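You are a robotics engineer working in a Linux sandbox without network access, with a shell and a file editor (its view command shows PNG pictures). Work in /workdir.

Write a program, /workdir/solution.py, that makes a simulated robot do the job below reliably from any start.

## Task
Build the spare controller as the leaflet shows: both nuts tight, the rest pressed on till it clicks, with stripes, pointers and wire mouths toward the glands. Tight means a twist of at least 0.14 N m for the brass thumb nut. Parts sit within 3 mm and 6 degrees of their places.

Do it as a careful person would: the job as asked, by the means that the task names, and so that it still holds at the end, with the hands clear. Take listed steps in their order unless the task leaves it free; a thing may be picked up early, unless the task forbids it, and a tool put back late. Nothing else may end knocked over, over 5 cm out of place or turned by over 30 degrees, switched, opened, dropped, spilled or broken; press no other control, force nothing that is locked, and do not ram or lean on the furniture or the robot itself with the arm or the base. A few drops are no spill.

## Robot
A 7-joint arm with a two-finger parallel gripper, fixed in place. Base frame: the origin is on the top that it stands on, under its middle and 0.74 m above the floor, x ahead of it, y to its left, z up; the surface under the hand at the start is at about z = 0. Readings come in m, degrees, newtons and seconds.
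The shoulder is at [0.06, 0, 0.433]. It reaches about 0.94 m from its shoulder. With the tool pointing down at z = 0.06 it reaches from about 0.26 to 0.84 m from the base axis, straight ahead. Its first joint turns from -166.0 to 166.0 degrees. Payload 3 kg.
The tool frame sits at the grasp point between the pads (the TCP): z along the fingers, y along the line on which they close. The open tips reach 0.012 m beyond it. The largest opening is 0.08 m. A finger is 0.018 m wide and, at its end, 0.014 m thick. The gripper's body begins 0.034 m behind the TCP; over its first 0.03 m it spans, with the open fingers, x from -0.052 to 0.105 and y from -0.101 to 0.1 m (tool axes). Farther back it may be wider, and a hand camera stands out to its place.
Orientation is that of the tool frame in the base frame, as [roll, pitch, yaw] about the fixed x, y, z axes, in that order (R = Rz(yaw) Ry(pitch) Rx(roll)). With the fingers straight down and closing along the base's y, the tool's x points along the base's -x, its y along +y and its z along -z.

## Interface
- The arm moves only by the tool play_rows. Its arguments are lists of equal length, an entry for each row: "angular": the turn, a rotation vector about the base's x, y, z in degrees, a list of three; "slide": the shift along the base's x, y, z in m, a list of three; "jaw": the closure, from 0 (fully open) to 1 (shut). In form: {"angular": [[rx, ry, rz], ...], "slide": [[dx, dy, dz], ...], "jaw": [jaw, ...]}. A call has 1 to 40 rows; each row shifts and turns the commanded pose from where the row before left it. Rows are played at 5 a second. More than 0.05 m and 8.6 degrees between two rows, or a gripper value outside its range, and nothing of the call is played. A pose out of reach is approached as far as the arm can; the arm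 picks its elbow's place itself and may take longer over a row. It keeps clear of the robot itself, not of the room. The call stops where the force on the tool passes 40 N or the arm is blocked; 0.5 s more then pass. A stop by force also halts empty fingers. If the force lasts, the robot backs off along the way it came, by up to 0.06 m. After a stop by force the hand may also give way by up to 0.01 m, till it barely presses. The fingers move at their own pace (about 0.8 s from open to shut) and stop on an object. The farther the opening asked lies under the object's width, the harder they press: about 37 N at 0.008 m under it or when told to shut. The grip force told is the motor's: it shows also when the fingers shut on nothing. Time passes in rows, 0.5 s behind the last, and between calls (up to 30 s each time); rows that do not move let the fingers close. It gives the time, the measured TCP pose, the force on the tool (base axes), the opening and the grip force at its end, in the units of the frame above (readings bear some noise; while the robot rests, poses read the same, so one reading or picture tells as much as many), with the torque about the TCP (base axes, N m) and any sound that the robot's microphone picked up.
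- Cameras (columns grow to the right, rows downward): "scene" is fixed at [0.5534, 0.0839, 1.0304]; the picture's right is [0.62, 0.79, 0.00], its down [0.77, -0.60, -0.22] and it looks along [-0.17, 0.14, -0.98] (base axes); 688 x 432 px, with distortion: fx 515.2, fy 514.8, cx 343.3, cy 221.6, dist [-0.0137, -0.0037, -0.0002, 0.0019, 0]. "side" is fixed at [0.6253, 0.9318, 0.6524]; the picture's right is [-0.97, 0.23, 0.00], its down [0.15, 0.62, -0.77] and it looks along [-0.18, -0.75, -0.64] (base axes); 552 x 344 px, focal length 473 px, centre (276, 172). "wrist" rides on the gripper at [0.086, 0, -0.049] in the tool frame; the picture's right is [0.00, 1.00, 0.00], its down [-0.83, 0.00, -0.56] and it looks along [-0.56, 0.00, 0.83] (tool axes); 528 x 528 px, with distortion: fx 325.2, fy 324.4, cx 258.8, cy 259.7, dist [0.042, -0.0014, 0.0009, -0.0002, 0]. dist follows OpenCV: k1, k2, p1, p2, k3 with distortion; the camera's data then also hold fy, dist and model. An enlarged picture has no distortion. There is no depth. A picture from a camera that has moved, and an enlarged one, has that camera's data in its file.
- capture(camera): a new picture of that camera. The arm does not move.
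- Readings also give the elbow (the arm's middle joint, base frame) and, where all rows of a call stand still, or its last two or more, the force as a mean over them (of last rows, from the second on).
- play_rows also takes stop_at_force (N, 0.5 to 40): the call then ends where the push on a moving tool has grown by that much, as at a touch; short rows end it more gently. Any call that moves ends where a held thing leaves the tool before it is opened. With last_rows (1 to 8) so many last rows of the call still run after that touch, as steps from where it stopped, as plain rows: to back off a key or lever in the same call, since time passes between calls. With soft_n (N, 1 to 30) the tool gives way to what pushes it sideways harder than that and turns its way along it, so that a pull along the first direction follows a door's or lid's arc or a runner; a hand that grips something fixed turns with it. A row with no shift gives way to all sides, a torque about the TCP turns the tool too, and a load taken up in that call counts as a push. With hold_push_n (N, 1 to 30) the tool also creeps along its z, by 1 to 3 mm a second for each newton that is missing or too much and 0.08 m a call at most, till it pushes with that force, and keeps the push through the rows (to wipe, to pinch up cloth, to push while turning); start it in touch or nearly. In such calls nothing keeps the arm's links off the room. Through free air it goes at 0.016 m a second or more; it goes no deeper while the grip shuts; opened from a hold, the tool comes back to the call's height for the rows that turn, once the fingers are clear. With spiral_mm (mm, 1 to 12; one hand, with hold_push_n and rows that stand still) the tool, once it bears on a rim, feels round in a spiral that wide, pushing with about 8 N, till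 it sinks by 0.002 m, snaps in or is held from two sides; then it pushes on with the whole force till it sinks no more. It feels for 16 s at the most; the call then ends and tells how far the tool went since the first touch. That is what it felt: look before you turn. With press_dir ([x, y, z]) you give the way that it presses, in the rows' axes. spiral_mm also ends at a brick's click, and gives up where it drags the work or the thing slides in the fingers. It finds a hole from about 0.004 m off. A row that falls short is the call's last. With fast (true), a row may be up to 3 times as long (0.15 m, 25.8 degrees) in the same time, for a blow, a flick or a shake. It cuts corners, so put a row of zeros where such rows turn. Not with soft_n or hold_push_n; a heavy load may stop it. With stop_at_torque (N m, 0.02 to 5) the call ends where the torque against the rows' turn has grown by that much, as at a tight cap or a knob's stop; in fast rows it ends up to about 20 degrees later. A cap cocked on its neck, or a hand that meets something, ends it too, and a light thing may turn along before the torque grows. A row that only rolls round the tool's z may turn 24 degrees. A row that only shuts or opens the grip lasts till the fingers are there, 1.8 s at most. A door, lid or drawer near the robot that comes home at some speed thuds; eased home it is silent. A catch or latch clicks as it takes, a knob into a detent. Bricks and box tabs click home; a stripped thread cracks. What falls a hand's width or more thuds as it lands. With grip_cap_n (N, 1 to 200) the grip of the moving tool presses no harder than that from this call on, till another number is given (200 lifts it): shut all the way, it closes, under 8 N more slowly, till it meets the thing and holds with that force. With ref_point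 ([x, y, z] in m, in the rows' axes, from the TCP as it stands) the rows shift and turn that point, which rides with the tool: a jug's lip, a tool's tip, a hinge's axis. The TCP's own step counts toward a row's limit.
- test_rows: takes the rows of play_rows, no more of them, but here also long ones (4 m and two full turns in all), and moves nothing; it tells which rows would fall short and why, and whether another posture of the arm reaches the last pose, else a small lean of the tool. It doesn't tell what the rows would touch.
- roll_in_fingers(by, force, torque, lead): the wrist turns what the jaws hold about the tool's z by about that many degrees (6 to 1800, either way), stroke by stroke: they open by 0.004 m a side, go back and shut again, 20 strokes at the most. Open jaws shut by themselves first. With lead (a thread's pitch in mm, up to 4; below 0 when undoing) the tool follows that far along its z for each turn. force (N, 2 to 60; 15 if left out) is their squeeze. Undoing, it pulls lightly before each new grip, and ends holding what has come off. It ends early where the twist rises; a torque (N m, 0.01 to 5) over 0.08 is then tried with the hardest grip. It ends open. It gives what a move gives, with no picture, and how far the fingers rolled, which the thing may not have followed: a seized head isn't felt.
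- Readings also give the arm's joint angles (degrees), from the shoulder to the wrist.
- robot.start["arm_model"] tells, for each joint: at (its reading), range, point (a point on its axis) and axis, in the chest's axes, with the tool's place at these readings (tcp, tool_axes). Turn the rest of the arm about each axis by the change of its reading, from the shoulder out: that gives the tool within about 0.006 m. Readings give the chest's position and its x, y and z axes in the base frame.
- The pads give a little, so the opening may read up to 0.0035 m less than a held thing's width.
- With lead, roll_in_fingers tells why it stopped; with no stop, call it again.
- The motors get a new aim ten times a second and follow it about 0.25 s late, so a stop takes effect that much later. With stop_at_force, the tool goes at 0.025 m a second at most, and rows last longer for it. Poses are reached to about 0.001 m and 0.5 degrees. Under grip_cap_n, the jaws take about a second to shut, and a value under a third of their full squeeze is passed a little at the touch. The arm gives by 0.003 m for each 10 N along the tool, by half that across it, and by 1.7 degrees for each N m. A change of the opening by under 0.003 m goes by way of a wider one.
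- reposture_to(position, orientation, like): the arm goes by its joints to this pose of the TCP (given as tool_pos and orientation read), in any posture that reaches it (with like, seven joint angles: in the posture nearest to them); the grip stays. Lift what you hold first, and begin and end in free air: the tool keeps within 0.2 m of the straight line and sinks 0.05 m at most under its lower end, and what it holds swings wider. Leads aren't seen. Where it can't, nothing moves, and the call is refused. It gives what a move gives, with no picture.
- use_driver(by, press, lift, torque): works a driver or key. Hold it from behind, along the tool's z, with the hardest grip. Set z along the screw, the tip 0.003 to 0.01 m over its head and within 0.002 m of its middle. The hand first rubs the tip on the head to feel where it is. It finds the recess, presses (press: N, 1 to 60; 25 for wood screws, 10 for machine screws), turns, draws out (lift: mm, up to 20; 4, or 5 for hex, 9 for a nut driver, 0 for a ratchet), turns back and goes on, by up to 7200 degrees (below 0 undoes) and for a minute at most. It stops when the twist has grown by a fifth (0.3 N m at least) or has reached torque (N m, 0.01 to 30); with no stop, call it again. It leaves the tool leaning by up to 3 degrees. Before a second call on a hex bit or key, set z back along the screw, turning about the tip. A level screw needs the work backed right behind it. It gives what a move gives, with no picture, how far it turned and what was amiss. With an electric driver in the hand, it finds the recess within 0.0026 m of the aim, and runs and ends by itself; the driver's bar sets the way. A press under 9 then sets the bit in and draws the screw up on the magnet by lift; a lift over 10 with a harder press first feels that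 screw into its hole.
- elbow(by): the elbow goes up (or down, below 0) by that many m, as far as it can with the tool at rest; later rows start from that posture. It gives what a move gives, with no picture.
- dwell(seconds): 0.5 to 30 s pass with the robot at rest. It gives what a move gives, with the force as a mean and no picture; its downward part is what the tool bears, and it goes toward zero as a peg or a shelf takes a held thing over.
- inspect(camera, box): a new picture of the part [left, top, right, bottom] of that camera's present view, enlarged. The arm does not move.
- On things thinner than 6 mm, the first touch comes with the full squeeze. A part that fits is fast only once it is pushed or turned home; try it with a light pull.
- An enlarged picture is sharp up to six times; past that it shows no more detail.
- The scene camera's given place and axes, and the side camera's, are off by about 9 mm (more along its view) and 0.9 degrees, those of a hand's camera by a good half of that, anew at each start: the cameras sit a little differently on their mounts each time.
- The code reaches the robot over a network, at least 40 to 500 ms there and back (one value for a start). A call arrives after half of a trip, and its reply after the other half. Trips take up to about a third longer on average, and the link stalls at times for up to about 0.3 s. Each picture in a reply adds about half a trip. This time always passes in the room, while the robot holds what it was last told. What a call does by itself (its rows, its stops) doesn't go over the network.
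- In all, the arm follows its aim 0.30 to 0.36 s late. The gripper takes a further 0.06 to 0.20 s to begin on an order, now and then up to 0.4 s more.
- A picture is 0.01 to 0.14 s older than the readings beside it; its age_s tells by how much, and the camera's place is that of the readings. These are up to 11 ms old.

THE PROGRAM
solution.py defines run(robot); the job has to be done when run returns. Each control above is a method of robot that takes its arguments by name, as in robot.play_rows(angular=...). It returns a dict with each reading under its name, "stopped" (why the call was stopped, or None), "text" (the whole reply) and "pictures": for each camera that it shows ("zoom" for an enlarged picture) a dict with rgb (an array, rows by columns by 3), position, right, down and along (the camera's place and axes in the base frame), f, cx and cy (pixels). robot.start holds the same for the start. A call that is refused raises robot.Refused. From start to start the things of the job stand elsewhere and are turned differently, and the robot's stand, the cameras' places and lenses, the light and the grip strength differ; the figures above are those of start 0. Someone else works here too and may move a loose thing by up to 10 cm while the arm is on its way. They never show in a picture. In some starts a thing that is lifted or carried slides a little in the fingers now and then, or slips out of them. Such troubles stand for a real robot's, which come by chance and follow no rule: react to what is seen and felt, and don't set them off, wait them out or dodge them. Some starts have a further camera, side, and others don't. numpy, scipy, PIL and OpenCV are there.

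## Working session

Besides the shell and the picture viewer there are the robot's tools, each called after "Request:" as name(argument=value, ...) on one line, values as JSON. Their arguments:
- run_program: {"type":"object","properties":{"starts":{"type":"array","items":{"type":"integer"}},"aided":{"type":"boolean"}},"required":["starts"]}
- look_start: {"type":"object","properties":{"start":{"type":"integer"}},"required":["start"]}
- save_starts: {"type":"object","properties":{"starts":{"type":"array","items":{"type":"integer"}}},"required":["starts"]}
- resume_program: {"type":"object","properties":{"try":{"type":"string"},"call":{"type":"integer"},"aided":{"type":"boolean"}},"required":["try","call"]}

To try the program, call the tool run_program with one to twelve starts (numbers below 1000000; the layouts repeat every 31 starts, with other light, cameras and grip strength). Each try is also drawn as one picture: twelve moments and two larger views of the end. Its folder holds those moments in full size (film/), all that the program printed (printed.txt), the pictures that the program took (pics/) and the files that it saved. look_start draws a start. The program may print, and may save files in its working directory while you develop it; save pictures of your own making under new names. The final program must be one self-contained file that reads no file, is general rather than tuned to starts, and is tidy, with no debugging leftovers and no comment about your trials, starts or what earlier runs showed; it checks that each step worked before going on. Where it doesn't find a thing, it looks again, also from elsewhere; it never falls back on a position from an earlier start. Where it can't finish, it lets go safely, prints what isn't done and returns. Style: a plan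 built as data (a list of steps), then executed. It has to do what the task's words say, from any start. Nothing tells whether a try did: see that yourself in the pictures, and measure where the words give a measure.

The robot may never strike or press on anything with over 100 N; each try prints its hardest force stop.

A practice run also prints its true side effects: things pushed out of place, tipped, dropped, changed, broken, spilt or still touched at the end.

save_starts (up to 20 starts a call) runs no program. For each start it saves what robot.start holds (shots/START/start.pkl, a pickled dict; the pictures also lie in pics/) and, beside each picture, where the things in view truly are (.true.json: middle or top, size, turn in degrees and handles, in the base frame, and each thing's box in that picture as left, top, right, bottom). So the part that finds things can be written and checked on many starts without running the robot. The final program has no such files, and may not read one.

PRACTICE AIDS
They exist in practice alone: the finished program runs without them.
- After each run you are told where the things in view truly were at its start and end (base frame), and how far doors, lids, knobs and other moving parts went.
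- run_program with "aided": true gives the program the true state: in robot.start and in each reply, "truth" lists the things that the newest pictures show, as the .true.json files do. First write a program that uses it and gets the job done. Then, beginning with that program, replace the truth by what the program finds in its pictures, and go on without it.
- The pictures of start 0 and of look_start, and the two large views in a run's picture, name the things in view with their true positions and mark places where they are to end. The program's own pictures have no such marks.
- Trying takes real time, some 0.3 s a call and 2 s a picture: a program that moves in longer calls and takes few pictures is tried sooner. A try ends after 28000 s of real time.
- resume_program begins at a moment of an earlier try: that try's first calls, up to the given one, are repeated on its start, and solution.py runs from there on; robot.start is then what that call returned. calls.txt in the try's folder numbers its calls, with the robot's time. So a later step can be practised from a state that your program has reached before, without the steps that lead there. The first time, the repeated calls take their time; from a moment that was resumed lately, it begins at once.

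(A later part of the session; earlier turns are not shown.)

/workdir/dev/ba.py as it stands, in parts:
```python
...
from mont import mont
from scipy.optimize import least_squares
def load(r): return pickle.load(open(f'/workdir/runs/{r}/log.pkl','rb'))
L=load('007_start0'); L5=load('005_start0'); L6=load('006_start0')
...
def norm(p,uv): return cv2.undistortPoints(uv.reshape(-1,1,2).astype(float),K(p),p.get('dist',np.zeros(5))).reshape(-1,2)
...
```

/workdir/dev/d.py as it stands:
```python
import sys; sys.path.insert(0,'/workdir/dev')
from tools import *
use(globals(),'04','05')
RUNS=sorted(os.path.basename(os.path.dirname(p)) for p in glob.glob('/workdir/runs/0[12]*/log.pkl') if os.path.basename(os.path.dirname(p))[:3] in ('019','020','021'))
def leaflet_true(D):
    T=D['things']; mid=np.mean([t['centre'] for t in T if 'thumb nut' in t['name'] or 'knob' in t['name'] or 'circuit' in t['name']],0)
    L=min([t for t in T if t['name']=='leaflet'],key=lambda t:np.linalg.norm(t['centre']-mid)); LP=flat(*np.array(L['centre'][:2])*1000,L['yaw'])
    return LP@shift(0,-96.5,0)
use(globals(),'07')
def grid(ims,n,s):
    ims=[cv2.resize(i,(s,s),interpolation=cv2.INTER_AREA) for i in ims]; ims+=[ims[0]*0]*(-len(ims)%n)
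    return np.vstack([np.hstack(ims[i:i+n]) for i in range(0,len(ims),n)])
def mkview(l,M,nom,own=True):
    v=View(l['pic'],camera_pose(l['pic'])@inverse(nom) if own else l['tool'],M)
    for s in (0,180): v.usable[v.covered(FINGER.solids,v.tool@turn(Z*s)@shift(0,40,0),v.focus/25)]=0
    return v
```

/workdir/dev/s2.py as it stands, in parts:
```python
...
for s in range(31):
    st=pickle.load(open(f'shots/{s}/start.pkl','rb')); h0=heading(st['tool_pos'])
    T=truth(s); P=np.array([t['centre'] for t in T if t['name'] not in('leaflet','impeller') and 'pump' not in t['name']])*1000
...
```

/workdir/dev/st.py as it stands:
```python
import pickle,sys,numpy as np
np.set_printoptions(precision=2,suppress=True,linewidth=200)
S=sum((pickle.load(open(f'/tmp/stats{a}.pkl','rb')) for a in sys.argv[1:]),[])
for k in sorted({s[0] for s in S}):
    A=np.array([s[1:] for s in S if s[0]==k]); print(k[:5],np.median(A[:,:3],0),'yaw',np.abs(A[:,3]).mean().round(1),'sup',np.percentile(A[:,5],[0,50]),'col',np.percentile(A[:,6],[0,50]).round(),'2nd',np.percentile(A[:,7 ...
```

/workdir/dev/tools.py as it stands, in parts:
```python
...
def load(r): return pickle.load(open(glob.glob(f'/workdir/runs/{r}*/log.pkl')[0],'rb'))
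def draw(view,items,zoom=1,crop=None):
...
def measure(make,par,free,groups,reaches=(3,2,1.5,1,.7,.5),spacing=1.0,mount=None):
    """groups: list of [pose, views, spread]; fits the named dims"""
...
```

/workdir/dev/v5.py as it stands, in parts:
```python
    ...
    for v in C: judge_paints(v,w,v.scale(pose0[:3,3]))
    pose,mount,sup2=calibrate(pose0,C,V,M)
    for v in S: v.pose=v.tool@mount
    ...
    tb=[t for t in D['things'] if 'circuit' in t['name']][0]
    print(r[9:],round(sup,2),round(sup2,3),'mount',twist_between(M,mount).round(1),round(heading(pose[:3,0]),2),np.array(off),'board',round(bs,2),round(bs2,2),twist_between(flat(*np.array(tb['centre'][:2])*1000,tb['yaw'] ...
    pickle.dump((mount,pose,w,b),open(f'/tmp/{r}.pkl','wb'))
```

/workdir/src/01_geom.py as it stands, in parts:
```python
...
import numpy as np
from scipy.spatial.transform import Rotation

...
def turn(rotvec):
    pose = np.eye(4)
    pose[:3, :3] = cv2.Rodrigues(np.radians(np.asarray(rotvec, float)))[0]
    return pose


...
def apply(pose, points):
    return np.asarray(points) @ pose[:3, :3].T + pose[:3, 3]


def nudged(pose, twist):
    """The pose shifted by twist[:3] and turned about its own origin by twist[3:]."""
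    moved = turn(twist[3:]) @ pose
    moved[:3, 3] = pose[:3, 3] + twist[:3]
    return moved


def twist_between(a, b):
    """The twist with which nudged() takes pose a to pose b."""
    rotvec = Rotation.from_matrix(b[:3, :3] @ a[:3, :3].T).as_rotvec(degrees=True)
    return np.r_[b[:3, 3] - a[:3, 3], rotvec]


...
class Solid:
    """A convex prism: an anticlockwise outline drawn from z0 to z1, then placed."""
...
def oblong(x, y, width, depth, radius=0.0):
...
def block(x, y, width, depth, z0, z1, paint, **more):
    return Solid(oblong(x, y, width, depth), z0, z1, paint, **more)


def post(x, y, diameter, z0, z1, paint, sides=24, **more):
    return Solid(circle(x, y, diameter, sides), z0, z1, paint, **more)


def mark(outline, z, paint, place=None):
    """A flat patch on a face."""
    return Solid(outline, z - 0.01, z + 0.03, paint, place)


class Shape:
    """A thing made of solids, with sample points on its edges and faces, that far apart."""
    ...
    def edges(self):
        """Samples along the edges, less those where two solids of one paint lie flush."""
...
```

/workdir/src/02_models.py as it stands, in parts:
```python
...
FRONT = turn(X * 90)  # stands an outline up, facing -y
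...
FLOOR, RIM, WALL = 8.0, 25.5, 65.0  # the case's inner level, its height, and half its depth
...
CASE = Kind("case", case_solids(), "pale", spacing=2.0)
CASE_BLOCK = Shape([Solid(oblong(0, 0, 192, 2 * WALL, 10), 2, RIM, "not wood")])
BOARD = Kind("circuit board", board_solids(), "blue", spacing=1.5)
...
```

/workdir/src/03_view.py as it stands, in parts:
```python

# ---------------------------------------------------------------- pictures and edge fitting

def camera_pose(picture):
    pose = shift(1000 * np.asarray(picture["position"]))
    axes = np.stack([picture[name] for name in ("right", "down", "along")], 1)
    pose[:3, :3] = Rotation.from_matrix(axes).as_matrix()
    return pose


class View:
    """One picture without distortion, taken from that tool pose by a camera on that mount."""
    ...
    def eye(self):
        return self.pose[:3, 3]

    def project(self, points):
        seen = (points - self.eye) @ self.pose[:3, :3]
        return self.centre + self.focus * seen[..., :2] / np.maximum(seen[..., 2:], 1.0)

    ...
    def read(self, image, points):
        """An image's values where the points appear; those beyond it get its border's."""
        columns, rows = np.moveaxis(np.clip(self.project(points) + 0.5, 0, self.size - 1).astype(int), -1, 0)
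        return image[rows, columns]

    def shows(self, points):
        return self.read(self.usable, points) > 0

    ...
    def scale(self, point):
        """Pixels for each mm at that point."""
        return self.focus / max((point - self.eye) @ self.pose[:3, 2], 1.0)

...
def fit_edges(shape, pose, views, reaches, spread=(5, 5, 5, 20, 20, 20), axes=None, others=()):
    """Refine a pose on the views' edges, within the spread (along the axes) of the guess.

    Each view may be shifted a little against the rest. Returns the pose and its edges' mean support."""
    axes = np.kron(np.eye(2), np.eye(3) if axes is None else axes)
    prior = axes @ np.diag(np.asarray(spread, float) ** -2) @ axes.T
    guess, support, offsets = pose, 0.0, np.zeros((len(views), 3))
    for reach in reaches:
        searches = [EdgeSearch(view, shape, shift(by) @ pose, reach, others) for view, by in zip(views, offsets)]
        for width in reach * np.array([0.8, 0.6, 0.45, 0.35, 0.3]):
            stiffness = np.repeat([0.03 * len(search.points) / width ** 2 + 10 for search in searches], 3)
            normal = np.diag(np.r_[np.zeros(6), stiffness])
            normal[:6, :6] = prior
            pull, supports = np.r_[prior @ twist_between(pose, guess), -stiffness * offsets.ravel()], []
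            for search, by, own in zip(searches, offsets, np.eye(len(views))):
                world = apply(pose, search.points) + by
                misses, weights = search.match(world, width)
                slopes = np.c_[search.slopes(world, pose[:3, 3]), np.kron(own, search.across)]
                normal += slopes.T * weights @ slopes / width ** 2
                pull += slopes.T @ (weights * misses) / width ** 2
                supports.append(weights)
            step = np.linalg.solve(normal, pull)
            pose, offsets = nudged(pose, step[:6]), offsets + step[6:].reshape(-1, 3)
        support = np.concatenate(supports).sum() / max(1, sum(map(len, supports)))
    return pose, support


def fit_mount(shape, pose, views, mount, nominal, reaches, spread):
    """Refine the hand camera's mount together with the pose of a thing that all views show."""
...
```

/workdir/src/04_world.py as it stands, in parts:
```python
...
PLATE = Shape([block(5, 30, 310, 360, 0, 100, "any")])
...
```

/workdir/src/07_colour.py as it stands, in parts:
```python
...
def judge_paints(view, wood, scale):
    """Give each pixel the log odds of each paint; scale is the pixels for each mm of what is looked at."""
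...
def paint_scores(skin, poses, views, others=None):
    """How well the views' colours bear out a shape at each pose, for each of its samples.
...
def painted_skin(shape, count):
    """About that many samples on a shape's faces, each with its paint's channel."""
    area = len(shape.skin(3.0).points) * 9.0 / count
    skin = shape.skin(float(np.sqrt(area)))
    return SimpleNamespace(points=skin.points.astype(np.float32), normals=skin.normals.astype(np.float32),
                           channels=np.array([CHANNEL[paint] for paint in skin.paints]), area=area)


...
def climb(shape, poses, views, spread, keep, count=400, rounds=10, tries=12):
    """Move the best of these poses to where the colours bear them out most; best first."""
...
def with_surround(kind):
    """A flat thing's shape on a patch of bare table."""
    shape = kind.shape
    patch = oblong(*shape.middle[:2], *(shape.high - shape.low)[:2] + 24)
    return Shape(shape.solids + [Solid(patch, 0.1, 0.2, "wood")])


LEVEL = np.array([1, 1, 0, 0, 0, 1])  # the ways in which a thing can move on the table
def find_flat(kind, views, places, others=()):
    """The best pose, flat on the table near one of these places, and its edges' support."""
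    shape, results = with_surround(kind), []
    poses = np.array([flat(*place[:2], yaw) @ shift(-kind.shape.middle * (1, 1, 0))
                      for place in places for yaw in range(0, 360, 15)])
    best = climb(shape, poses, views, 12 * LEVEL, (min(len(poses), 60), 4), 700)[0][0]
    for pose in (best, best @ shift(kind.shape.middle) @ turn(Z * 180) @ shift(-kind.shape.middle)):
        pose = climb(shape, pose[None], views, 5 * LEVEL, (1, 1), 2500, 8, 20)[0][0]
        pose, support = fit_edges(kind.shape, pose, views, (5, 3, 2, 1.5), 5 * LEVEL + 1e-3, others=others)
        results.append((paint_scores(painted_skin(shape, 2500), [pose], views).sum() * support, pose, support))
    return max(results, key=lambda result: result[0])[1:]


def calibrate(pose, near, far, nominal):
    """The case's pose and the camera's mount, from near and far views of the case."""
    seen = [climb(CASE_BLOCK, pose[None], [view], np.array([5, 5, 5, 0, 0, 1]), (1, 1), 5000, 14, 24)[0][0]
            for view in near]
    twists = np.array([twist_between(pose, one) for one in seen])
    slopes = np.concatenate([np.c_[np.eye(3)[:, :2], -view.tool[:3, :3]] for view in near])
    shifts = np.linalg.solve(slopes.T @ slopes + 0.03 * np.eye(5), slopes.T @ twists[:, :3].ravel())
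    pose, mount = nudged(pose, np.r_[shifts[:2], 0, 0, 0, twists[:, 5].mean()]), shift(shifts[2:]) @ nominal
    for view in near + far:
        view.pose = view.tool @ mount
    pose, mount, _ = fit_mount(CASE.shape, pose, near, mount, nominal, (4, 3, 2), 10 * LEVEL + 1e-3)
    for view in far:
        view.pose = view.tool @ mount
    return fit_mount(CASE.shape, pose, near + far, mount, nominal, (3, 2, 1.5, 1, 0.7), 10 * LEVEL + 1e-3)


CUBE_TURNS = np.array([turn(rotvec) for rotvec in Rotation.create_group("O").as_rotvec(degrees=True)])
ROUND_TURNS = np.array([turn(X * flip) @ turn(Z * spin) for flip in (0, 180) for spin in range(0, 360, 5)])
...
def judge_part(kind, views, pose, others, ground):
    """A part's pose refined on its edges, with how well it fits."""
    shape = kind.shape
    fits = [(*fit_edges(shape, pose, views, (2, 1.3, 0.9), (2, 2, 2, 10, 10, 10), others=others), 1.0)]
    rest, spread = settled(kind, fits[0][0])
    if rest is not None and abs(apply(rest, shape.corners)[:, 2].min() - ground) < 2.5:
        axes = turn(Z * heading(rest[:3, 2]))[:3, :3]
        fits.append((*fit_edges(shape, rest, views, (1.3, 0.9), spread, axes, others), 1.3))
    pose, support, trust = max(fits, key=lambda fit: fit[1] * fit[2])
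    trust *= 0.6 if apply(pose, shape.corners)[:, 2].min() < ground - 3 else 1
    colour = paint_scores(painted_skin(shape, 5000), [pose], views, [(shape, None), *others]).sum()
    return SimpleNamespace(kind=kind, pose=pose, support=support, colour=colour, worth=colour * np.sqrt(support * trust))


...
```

```bash
cd /workdir; python - <<'E'
s=open('src/03_view.py').read()
s=s.replace("""        support = np.concatenate(supports).sum() / max(1, sum(map(len, supports)))
    return pose, support
""","""    return pose, np.concatenate([[0.0], *supports])
""").replace("guess, support, offsets = pose, 0.0, np.zeros((len(views), 3))","guess, supports, offsets = pose, [], np.zeros((len(views), 3))").replace("Returns the pose and its edges' mean support.","Returns the pose and each edge sample's support.")
open('src/03_view.py','w').write(s)
s=open('src/07_colour.py').read()
a=s.index("    patch = oblong"); b=s.index("LEVEL =")
s=s[:a]+'''    patches = [oblong(*shape.middle[:2], *(shape.high - shape.low)[:2] + wider) for wider in (24, 0)]
    return Shape(shape.solids + [mark(patches[0], 0.1, "wood"), mark(patches[1], 0.12, "any")])


'''+s[b:]
s=s.replace("results.append((paint_scores(painted_skin(shape, 2500), [pose], views).sum() * support, pose, support))","colour = paint_scores(painted_skin(shape, 2500), [pose], views).sum()\n        results.append((colour * support.mean(), pose, support.mean()))")
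s=s.replace("key=lambda fit: fit[1] * fit[2])","key=lambda fit: fit[1].mean() * fit[2])")
s=s.replace("""    return SimpleNamespace(kind=kind, pose=pose, support=support, colour=colour, worth=colour * np.sqrt(support * trust))""","""    worth = colour * np.sqrt(max(0.0, (support - 0.12).sum()) * shape.spacing / len(views) * trust)
    return SimpleNamespace(kind=kind, pose=pose, support=support.mean(), colour=colour, worth=worth)""")
open('src/07_colour.py','w').write(s)
s=open('dev/v5.py').read().replace("round(bs2,2)","round(bs2.mean(),2)"); open('dev/v5.py','w').write(s)
E
export OMP_NUM_THREADS=1 OPENBLAS_NUM_THREADS=1; (python dev/v5.py 0 5 >/tmp/o1;  python dev/v7.py 0 5 >> /tmp/o1) & (python dev/v5.py 5 10 >/tmp/o2; python dev/v7.py 5 10 >>/tmp/o2); wait; cat /tmp/o1 /tmp/o2 | cut -c1-140; python dev/st.py 0 5
```

```text
64 0.1 0.172 mount [12.5  1.6 -6.7 -0.3 -0.3 -0.1] -0.01 [0.14 0.22 0.23 0.09] board 0.24 0.41 [-0.7 -0.2  0.1  0.1  0.  -0.3] [0.2  0.26 0.
65 0.18 0.202 mount [ 0.5 -4.4 -3.5  0.   0.3 -0.3] 0.03 [0.06 0.2  0.37 0.12] board 0.33 0.41 [ 0.1  0.   0.2 -0.2 -0.  -0.1] [0.4  0.53 0.
66 0.15 0.14 mount [-1.6 -0.2  2.7  0.3  0.3 -0.2] 0.15 [0.22 0.32 0.37 0.28] board 0.22 0.31 [-1.1 -0.4 -0.6  0.1  0.   0.3] [0.57 0.59 0.4
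67 0.13 0.096 mount [-3.9 -1.   3.3  0.2  0.2  0.8] -0.38 [1.6  0.17 0.49 0.5 ] board 0.26 0.18 [ 3.1 -0.4 -0.6 -0.2 -0.2 -0.7] [0.29 1.07 0
68 0.1 0.174 mount [ 2.8  6.4 -1.9 -0.1 -0.6 -0.7] -90.02 [0.57 0.11 0.16 0.08] board 0.21 0.37 [ 0.9  0.5 -0.  -0.1 -0.  -0.1] [0.12 0.13 0
65 relay relay 1.8 [ 0.3  0.8 -0.3] 90 90 -50 1586/0.39/14953 1472/0.32/11732
66 thumb thumb 1.6 [-0.5  0.1 -1.2] 0 0 0 636/0.32/3894
66 knob knob 1.3 [-0.1  1.4 -0.9] 0 0 0 558/0.31/3660 505/0.29/2477
67 relay relay 1.2 [-1.2  2.3  3.6] 89 90 -1 683/0.22/3346 716/0.21/2381
67 capac capac 0.9 [ 2.6 -2.3  0.6] 90 90 -1 965/0.34/9127 757/0.22/4922
67 3-way 3-way 1.4 [ 7.2 -1.5 -4.5] 0 0 0 745/0.31/4153 612/0.28/4116
67 thumb thumb 1.5 [-4.1 -0.6  1.5] 0 0 0 468/0.30/2693 570/0.16/1276
67 thumb thumb 1.3 [-3.1  1.4 -0.1] 0 0 0 328/0.18/1037 431/0.13/577
67 2-way 2-way 1.3 [1.7 2.9 5. ] 4 0 0 574/0.27/3239 551/0.27/3028
67 4-way 4-way 1.3 [ 4.4 -1.3  1.3] 0 0 -1 860/0.35/7490 807/0.30/5770
67 knob knob 1.3 [-1.5  2.6  0.9] 0 0 0 384/0.30/2463 364/0.33/2077
67 capac capac 1.7 [ 3.7 -3.4  1.3] 90 90 -1 1016/0.35/8836 1014/0.34/8720
67 knob knob 1.2 [ 3.5 -2.3 -0.2] 180 0 177 359/0.33/2060 366/0.30/1888
1.023139238357544 3.290268898010254
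69 0.17 0.185 mount [ 0.2  3.   4.   0.  -0.1 -0.3] 0.05 [0.08 0.4  0.03 0.14] board 0.33 0.39 [ 0.4 -0.6  0.3  0.1  0.1  0.3] [0.35 0.23 0.
70 0.14 0.185 mount [-0.1 -6.7  1.6 -0.2  0.1  0.2] -44.83 [0.27 0.13 0.27 0.15] board 0.31 0.34 [-0.  -0.1 -0.1 -0.  -0.1 -0.1] [0.3  0.71 
71 0.15 0.182 mount [-0.5 -2.2 -3.4  0.3  0.1 -0.1] -0.03 [0.2  0.11 0.38 0.08] board 0.28 0.33 [-1.  -1.7  0.3  0.1  0.4  0. ] [0.4  0.12 0
72 0.1 0.19 mount [ 1.7 -1.4  2.   0.1  0.4  0.3] -135.0 [0.14 0.22 0.16 0.18] board 0.25 0.4 [ 0.3 -0.7  0.3 -0.1 -0.   0.3] [0.21 0.01 0.2
73 0.13 0.176 mount [-0.9 -3.1 10.9  0.1  0.2  0.1] 0.07 [0.12 0.17 0.14 0.11] board 0.3 0.38 [ 0.1  0.6 -0.1 -0.1  0.  -0.2] [0.18 0.11 0.3
0.9965939521789551 1.8480401039123535
2-way [0.08 0.18 0.42] yaw 0.4 sup [0.27 0.41] col [574. 780.] 2nd [0.67 0.93]
3-way [ 0.07 -0.19  0.17] yaw 0.4 sup [0.31 0.41] col [ 745. 1109.] 2nd [0.6  0.99]
4-way [-0.04 -0.24  0.34] yaw 0.3 sup [0.35 0.43] col [ 860. 1356.] 2nd [0.63 0.77]
capac [ 0.06 -0.14  0.07] yaw 0.4 sup [0.34 0.44] col [ 965. 1469.] 2nd [0.68 1.  ]
fuse [0.1  0.12 0.49] yaw 0.3 sup [0.19 0.47] col [ 520. 1323.] 2nd [0.41 0.47]
knob [0.05 0.1  0.18] yaw 9.4 sup [0.3  0.42] col [359. 560.] 2nd [0.76 0.92]
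relay [-0.22  0.22  0.06] yaw 5.3 sup [0.22 0.43] col [ 683. 1631.] 2nd [0.73 0.86]
thumb [-0.18  0.03 -0.41] yaw 0.0 sup [0.18 0.37] col [223. 507.] 2nd [0.08 0.63]Traceback (most recent call last):
  File "/workdir/dev/v7.py", line 27, in <module>
    cv2.imwrite(f'/tmp/a{sys.argv[1]}.png',grid(ims,12,130)); pickle.dump(out,open(f'/tmp/fits{sys.argv[1]}.pkl','wb'))
                                           ~~~~^^^^^^^^^^^^
  File "/workdir/dev/d.py", line 11, in grid
    ims=[cv2.resize(i,(s,s),interpolation=cv2.INTER_AREA) for i in ims]; ims+=[ims[0]*0]*(-len(ims)%n)
                                                                               ~~~^^^
IndexError: list index out of range
```

```bash
cd /workdir; python - <<'E'
s=open('src/07_colour.py').read()
a=s.index("def calibrate"); b=s.index("CUBE_TURNS =")
s=s[:a]+'''def calibrate(pose, views, nominal):
    """The case's pose and the camera's mount that make these views of the case agree."""
    corners, spread = CASE_BLOCK.corners, np.array([5, 5, 5, 0, 0, 1])
    seen = [apply(climb(CASE_BLOCK, pose[None], [view], spread, (1, 1), 5000, 16, 24)[0][0], corners) for view in views]
    wanted = [(view.project(points), view.shows(points) / view.scale(pose[:3, 3])) for view, points in zip(views, seen)]

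    def misses(twists):
        for view in views:
            view.pose = view.tool @ nudged(nominal, twists[6:])
        points = apply(nudged(pose, twists[:6] * LEVEL), corners)
        errors = [(view.project(points) - pixels) * weights[:, None] for view, (pixels, weights) in zip(views, wanted)]
        return np.r_[np.ravel(errors), twists / np.r_[[20] * 6, 2, 2, 2, 0.2, 0.2, 0.2]]

    twists = least_squares(misses, np.zeros(12), loss="soft_l1", diff_step=1e-3).x
    misses(twists)
    pose, mount = nudged(pose, twists[:6] * LEVEL), nudged(nominal, twists[6:])
    return fit_mount(CASE.shape, pose, views, mount, nominal, (2.2, 1.8, 1.4, 1, 0.7), 10 * LEVEL + 1e-3)


'''+s[b:]
s=s.replace(', diff_step=1e-3','')
open('src/07_colour.py','w').write(s)
s=open('src/01_geom.py').read().replace("from scipy.spatial.transform","from scipy.optimize import least_squares\nfrom scipy.spatial.transform"); open('src/01_geom.py','w').write(s)
s=open('dev/v5.py').read().replace("calibrate(pose0,C,V,M)","calibrate(pose0,C+V,M)"); open('dev/v5.py','w').write(s)
s=open('dev/v7.py').read().replace("cv2.imwrite(f","ims and cv2.imwrite(f"); open('dev/v7.py','w').write(s)
E
export OMP_NUM_THREADS=1 OPENBLAS_NUM_THREADS=1; (python dev/v5.py 0 5 >/tmp/o1) & (python dev/v5.py 5 10 >/tmp/o2); wait; cat /tmp/o1 /tmp/o2 | cut -c1-125
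```

```text
64 0.1 0.173 mount [12.5  1.6 -6.7 -0.3 -0.3 -0.1] -0.01 [0.14 0.22 0.23 0.09] board 0.24 0.41 [-0.7 -0.2  0.1  0.1  0.  -0.3
65 0.18 0.202 mount [ 0.5 -4.4 -3.5  0.   0.3 -0.3] 0.03 [0.06 0.2  0.37 0.12] board 0.33 0.41 [ 0.1  0.   0.2 -0.2 -0.  -0.1
66 0.15 0.14 mount [-1.7 -0.2  2.8  0.3  0.3 -0.2] 0.15 [0.23 0.32 0.36 0.27] board 0.22 0.31 [-1.1 -0.4 -0.6  0.1  0.   0.3]
67 0.13 0.105 mount [-5.5 -0.   0.8  0.1  0.5  0.6] -0.24 [0.07 0.39 0.35 0.45] board 0.21 0.16 [ 4.1  0.5  1.   0.   0.2 -0.
68 0.1 0.174 mount [ 2.8  6.4 -1.9 -0.1 -0.6 -0.7] -90.02 [0.57 0.11 0.16 0.08] board 0.21 0.37 [ 0.9  0.5 -0.  -0.1 -0.  -0.
69 0.17 0.185 mount [ 0.2  3.   4.   0.  -0.1 -0.3] 0.05 [0.08 0.4  0.03 0.14] board 0.33 0.39 [ 0.4 -0.6  0.3  0.1  0.1  0.3
70 0.14 0.185 mount [-0.1 -6.7  1.6 -0.2  0.1  0.2] -44.83 [0.26 0.14 0.27 0.15] board 0.31 0.34 [-0.  -0.1 -0.1 -0.  -0.1 -0
71 0.15 0.183 mount [-0.5 -2.2 -3.4  0.3  0.1 -0.1] -0.03 [0.2  0.11 0.38 0.08] board 0.28 0.33 [-1.  -1.7  0.3  0.1  0.4  0.
72 0.1 0.19 mount [ 1.7 -1.4  2.   0.1  0.4  0.3] -135.0 [0.14 0.22 0.16 0.18] board 0.25 0.4 [ 0.3 -0.7  0.3 -0.1 -0.   0.3]
73 0.13 0.175 mount [-0.9 -3.1 10.9  0.1  0.2  0.1] 0.07 [0.12 0.17 0.14 0.11] board 0.3 0.38 [ 0.1  0.6 -0.1 -0.1  0.  -0.2]
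```

```bash
cd /workdir; cat > dev/v6.py <<'E'
from d import *
r='019_start67'
D=load(r); L=D['log']; M=D['mount']; mount,pose,w,_=pickle.load(open(f'/tmp/{r}.pkl','rb'))
V=[mkview(l,M,M) for l in L if l['tag']=='case']+[v for v in [mkview(l,M,M) for l in L if l['tag']=='survey'] if v.shows(pose[:3,3])]; ims=[]
for v in V:
    judge_paints(v,w,v.scale(pose[:3,3])); p=climb(CASE_BLOCK, pose[None], [v], np.array([5, 5, 5, 0, 0, 1]), (1, 1), 5000, 16, 24)[0][0]; print(twist_between(pose,p))
    v.rgb=np.where(v.paint_odds[...,CHANNEL['not wood'],None]>0,v.rgb,v.rgb//2); ims.append(draw(v,[(CASE_BLOCK,p)],1,1.15))
cv2.imwrite('/tmp/a.png',grid(ims,4,330))
E
python dev/v6.py
```

```text
[-11.1   -2.77   1.    -0.    -0.    -0.03]
[-8.1   4.62  7.44  0.    0.    0.64]
[ 1.98 -2.53  2.83 -0.   -0.   -0.51]
[-0.66  6.64 -0.25  0.    0.    0.91]
[-0.52  4.85 17.04  0.    0.    0.01]
[ 1.73  0.3  13.32  0.    0.    0.01]
[ 2.35 -2.02  5.3   0.    0.    0.18]
```

View /tmp/a.png

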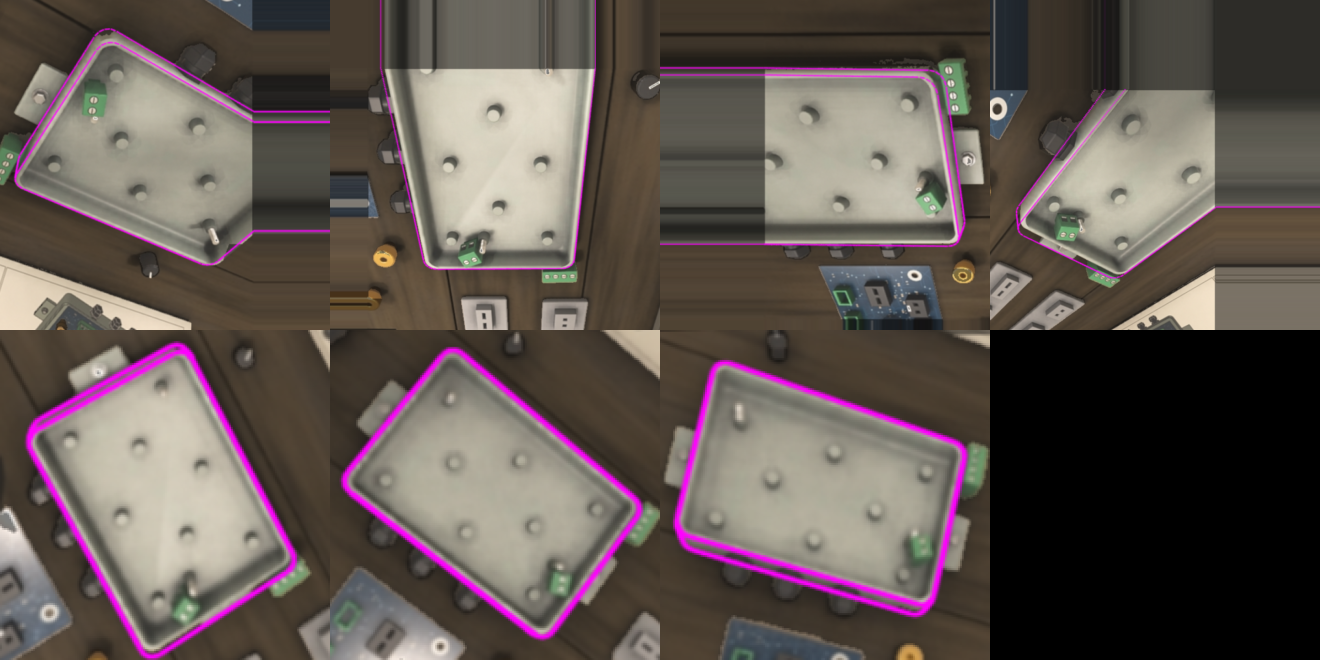

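```bash
cd /workdir; python - <<'E'
s=open('src/02_models.py').read()
s=s.replace('''CASE_BLOCK = Shape([Solid(oblong(0, 0, 192, 2 * WALL, 10), 2, RIM, "not wood")])''','''CASE_BLOCK = Shape([Solid(oblong(0, 0, 191.7, 129.8, 9.2), 3, RIM, "not wood"), block(0, 0, 232, 43.4, 0, 4.3, "not wood")]
                   + [post(x, 13.7, 19, WALL - 1, WALL + 17, "not wood", 8, place=FRONT) for x in (-50, -12, 32)])''')
open('src/02_models.py','w').write(s)
E
cat > dev/v11.py <<'E'
from d import *
def make(p): return [block(0,p['l']/2,p['w'],p['l'],-1,0,'paper',place=turn(X*p['a']))]
G=[];ims=[]
for r in RUNS[1::2]:
    D=load(r); M=D['mount']; mount,case,w,board=pickle.load(open(f'/tmp/{r}.pkl','rb')); LP=leaflet_true(D)
    V=[mkview(l,mount,M) for l in D['log'] if l['tag'] in('survey','case')]; G.append([LP,V,(3,3,1e-3,1e-3,1e-3,1)])
par=dict(l=297,w=420,a=64); par=measure(make,par,par,G,(12,8,5,3,2),5.)
for g in G[:4]: ims.append(draw(min(g[1][:8],key=lambda v:np.linalg.norm(v.project(apply(g[0],[0,50,100]))-[260,200])),[(Shape(make(par),6),g[0]),(PLATE,np.eye(4))]))
print([twist_between(leaflet_true(load(r)),g[0])[:2] for r,g in zip(RUNS[1::2],G)])
cv2.imwrite('/tmp/a.png',grid(ims,4,390))
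E
export OMP_NUM_THREADS=1 OPENBLAS_NUM_THREADS=1; (python dev/v5.py 0 5 >/tmp/o1) & (python dev/v5.py 5 10 >/tmp/o2); wait; cat /tmp/o1 /tmp/o2 | cut -c1-60; python dev/v11.py | grep -v pose
```

```text
64 0.1 0.173 mount [12.5  1.6 -6.7 -0.3 -0.3 -0.1] -0.01 [0.
65 0.18 0.202 mount [ 0.5 -4.3 -3.5  0.   0.3 -0.3] 0.03 [0.
66 0.15 0.14 mount [-1.6 -0.2  2.7  0.3  0.3 -0.2] 0.15 [0.2
67 0.13 0.152 mount [-1.9 -6.2  3.8  0.   0.2  0.2] 0.12 [0.
68 0.1 0.174 mount [ 2.8  6.4 -1.9 -0.1 -0.6 -0.7] -90.02 [0
69 0.17 0.185 mount [ 0.2  3.   4.   0.  -0.1 -0.3] 0.05 [0.
70 0.14 0.185 mount [-0.1 -6.7  1.6 -0.2  0.1  0.2] -44.83 [
71 0.15 0.183 mount [-0.5 -2.2 -3.4  0.3  0.1 -0.1] -0.03 [0
72 0.1 0.19 mount [ 1.7 -1.4  2.   0.1  0.4  0.3] -135.0 [0.
73 0.13 0.175 mount [-0.9 -3.1 10.9  0.1  0.2  0.1] 0.07 [0.
l=295.55? w=423.45? a=60.87 support 0.47
[array([1.93, 3.26]), array([1.88, 2.52]), array([1.15, 0.88]), array([1.94, 0.9 ]), array([0.49, 1.75])]
```

View /tmp/a.png

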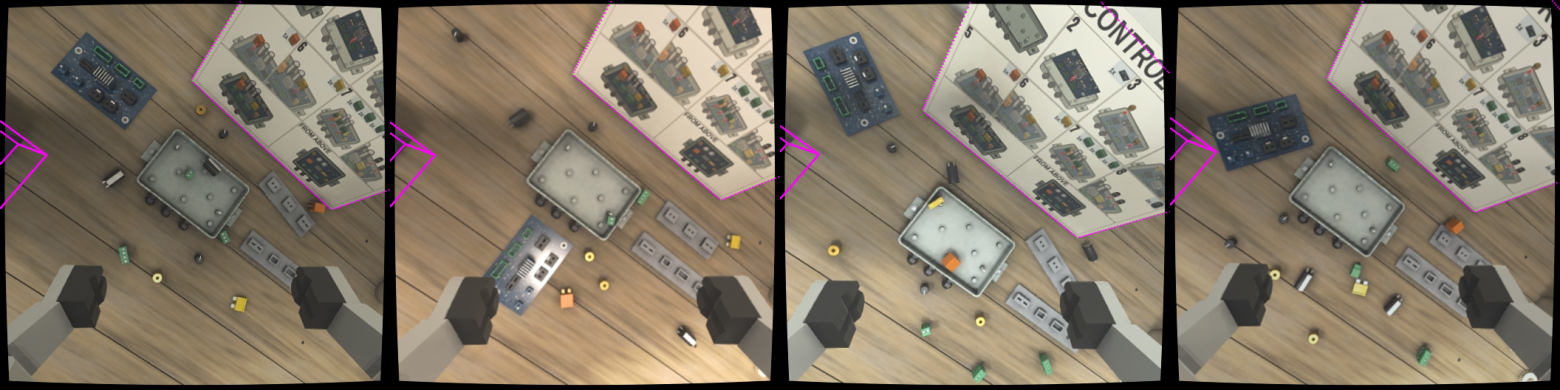

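```bash
cd /workdir; cat > dev/v12.py <<'E'
from d import *
ims=[]
for s in (0,2,3,6,8,9,11,14,17,20,25,29):
    st=pickle.load(open(f'shots/{s}/start.pkl','rb')); p=st['pictures'].get('side',st['pictures']['scene']); v=View(p,camera_pose(p),np.eye(4))
    im=draw(v,[(PLATE,np.eye(4))]); c=v.project(np.array([30.,0,80])); c=np.clip(c,150,v.size-150)
    im=cv2.getRectSubPix(im,(300,300),(float(c[0]),float(c[1]))); cv2.putText(im,str(s),(5,20),0,.7,(0,0,255),2); ims.append(im)
cv2.imwrite('/tmp/a.png',grid(ims,6,260))
E
python dev/v12.py
```

```text
(no output)
```

View /tmp/a.png

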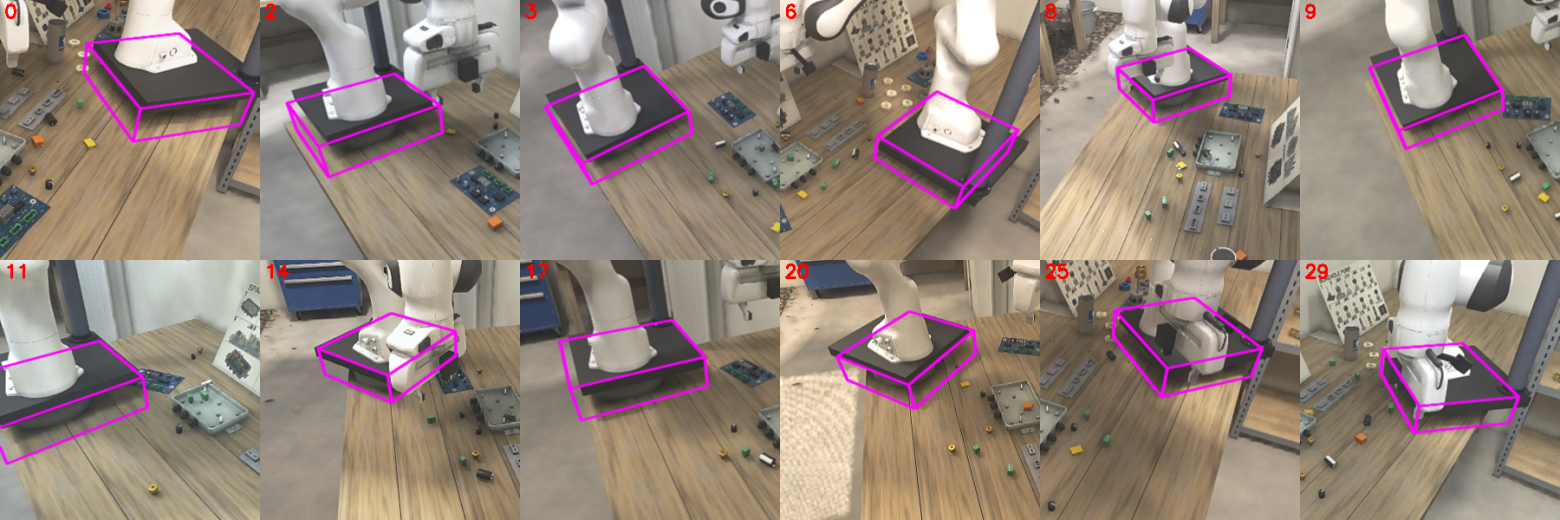

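```bash
cd /workdir; cat > dev/v11.py <<'E'
from d import *
def make(p): return [block((p['x1']-150)/2,(p['y0']+p['y1'])/2,p['x1']+150,p['y1']-p['y0'],p['z0'],100,'any')]
V=[];ims=[]
par=dict(x1=152,y0=-150,y1=205,z0=80); sh=Shape(make(par),4)
for r in RUNS:
    D=load(r); M=D['mount']; mount,case,w,board=pickle.load(open(f'/tmp/{r}.pkl','rb'))
    V+=[v for v in [mkview(l,mount,M) for l in D['log']] if v.shows(sh.edges.points).sum()>25]
V.sort(key=lambda v:-v.shows(sh.edges.points).sum()); print(len(V))
par=measure(make,par,par,[[np.eye(4),V[:30],[1e-3]*6]],(12,8,5,3,2),4.)
cv2.imwrite('/tmp/a.png',grid([draw(v,[(Shape(make(par),4),np.eye(4))]) for v in V[:30:5]],6,260))
E
python dev/v11.py | grep -v pose
```

```text
10
x1=148.12? y0=-150.00? y1=205.59? z0=79.93? support 0.14
```

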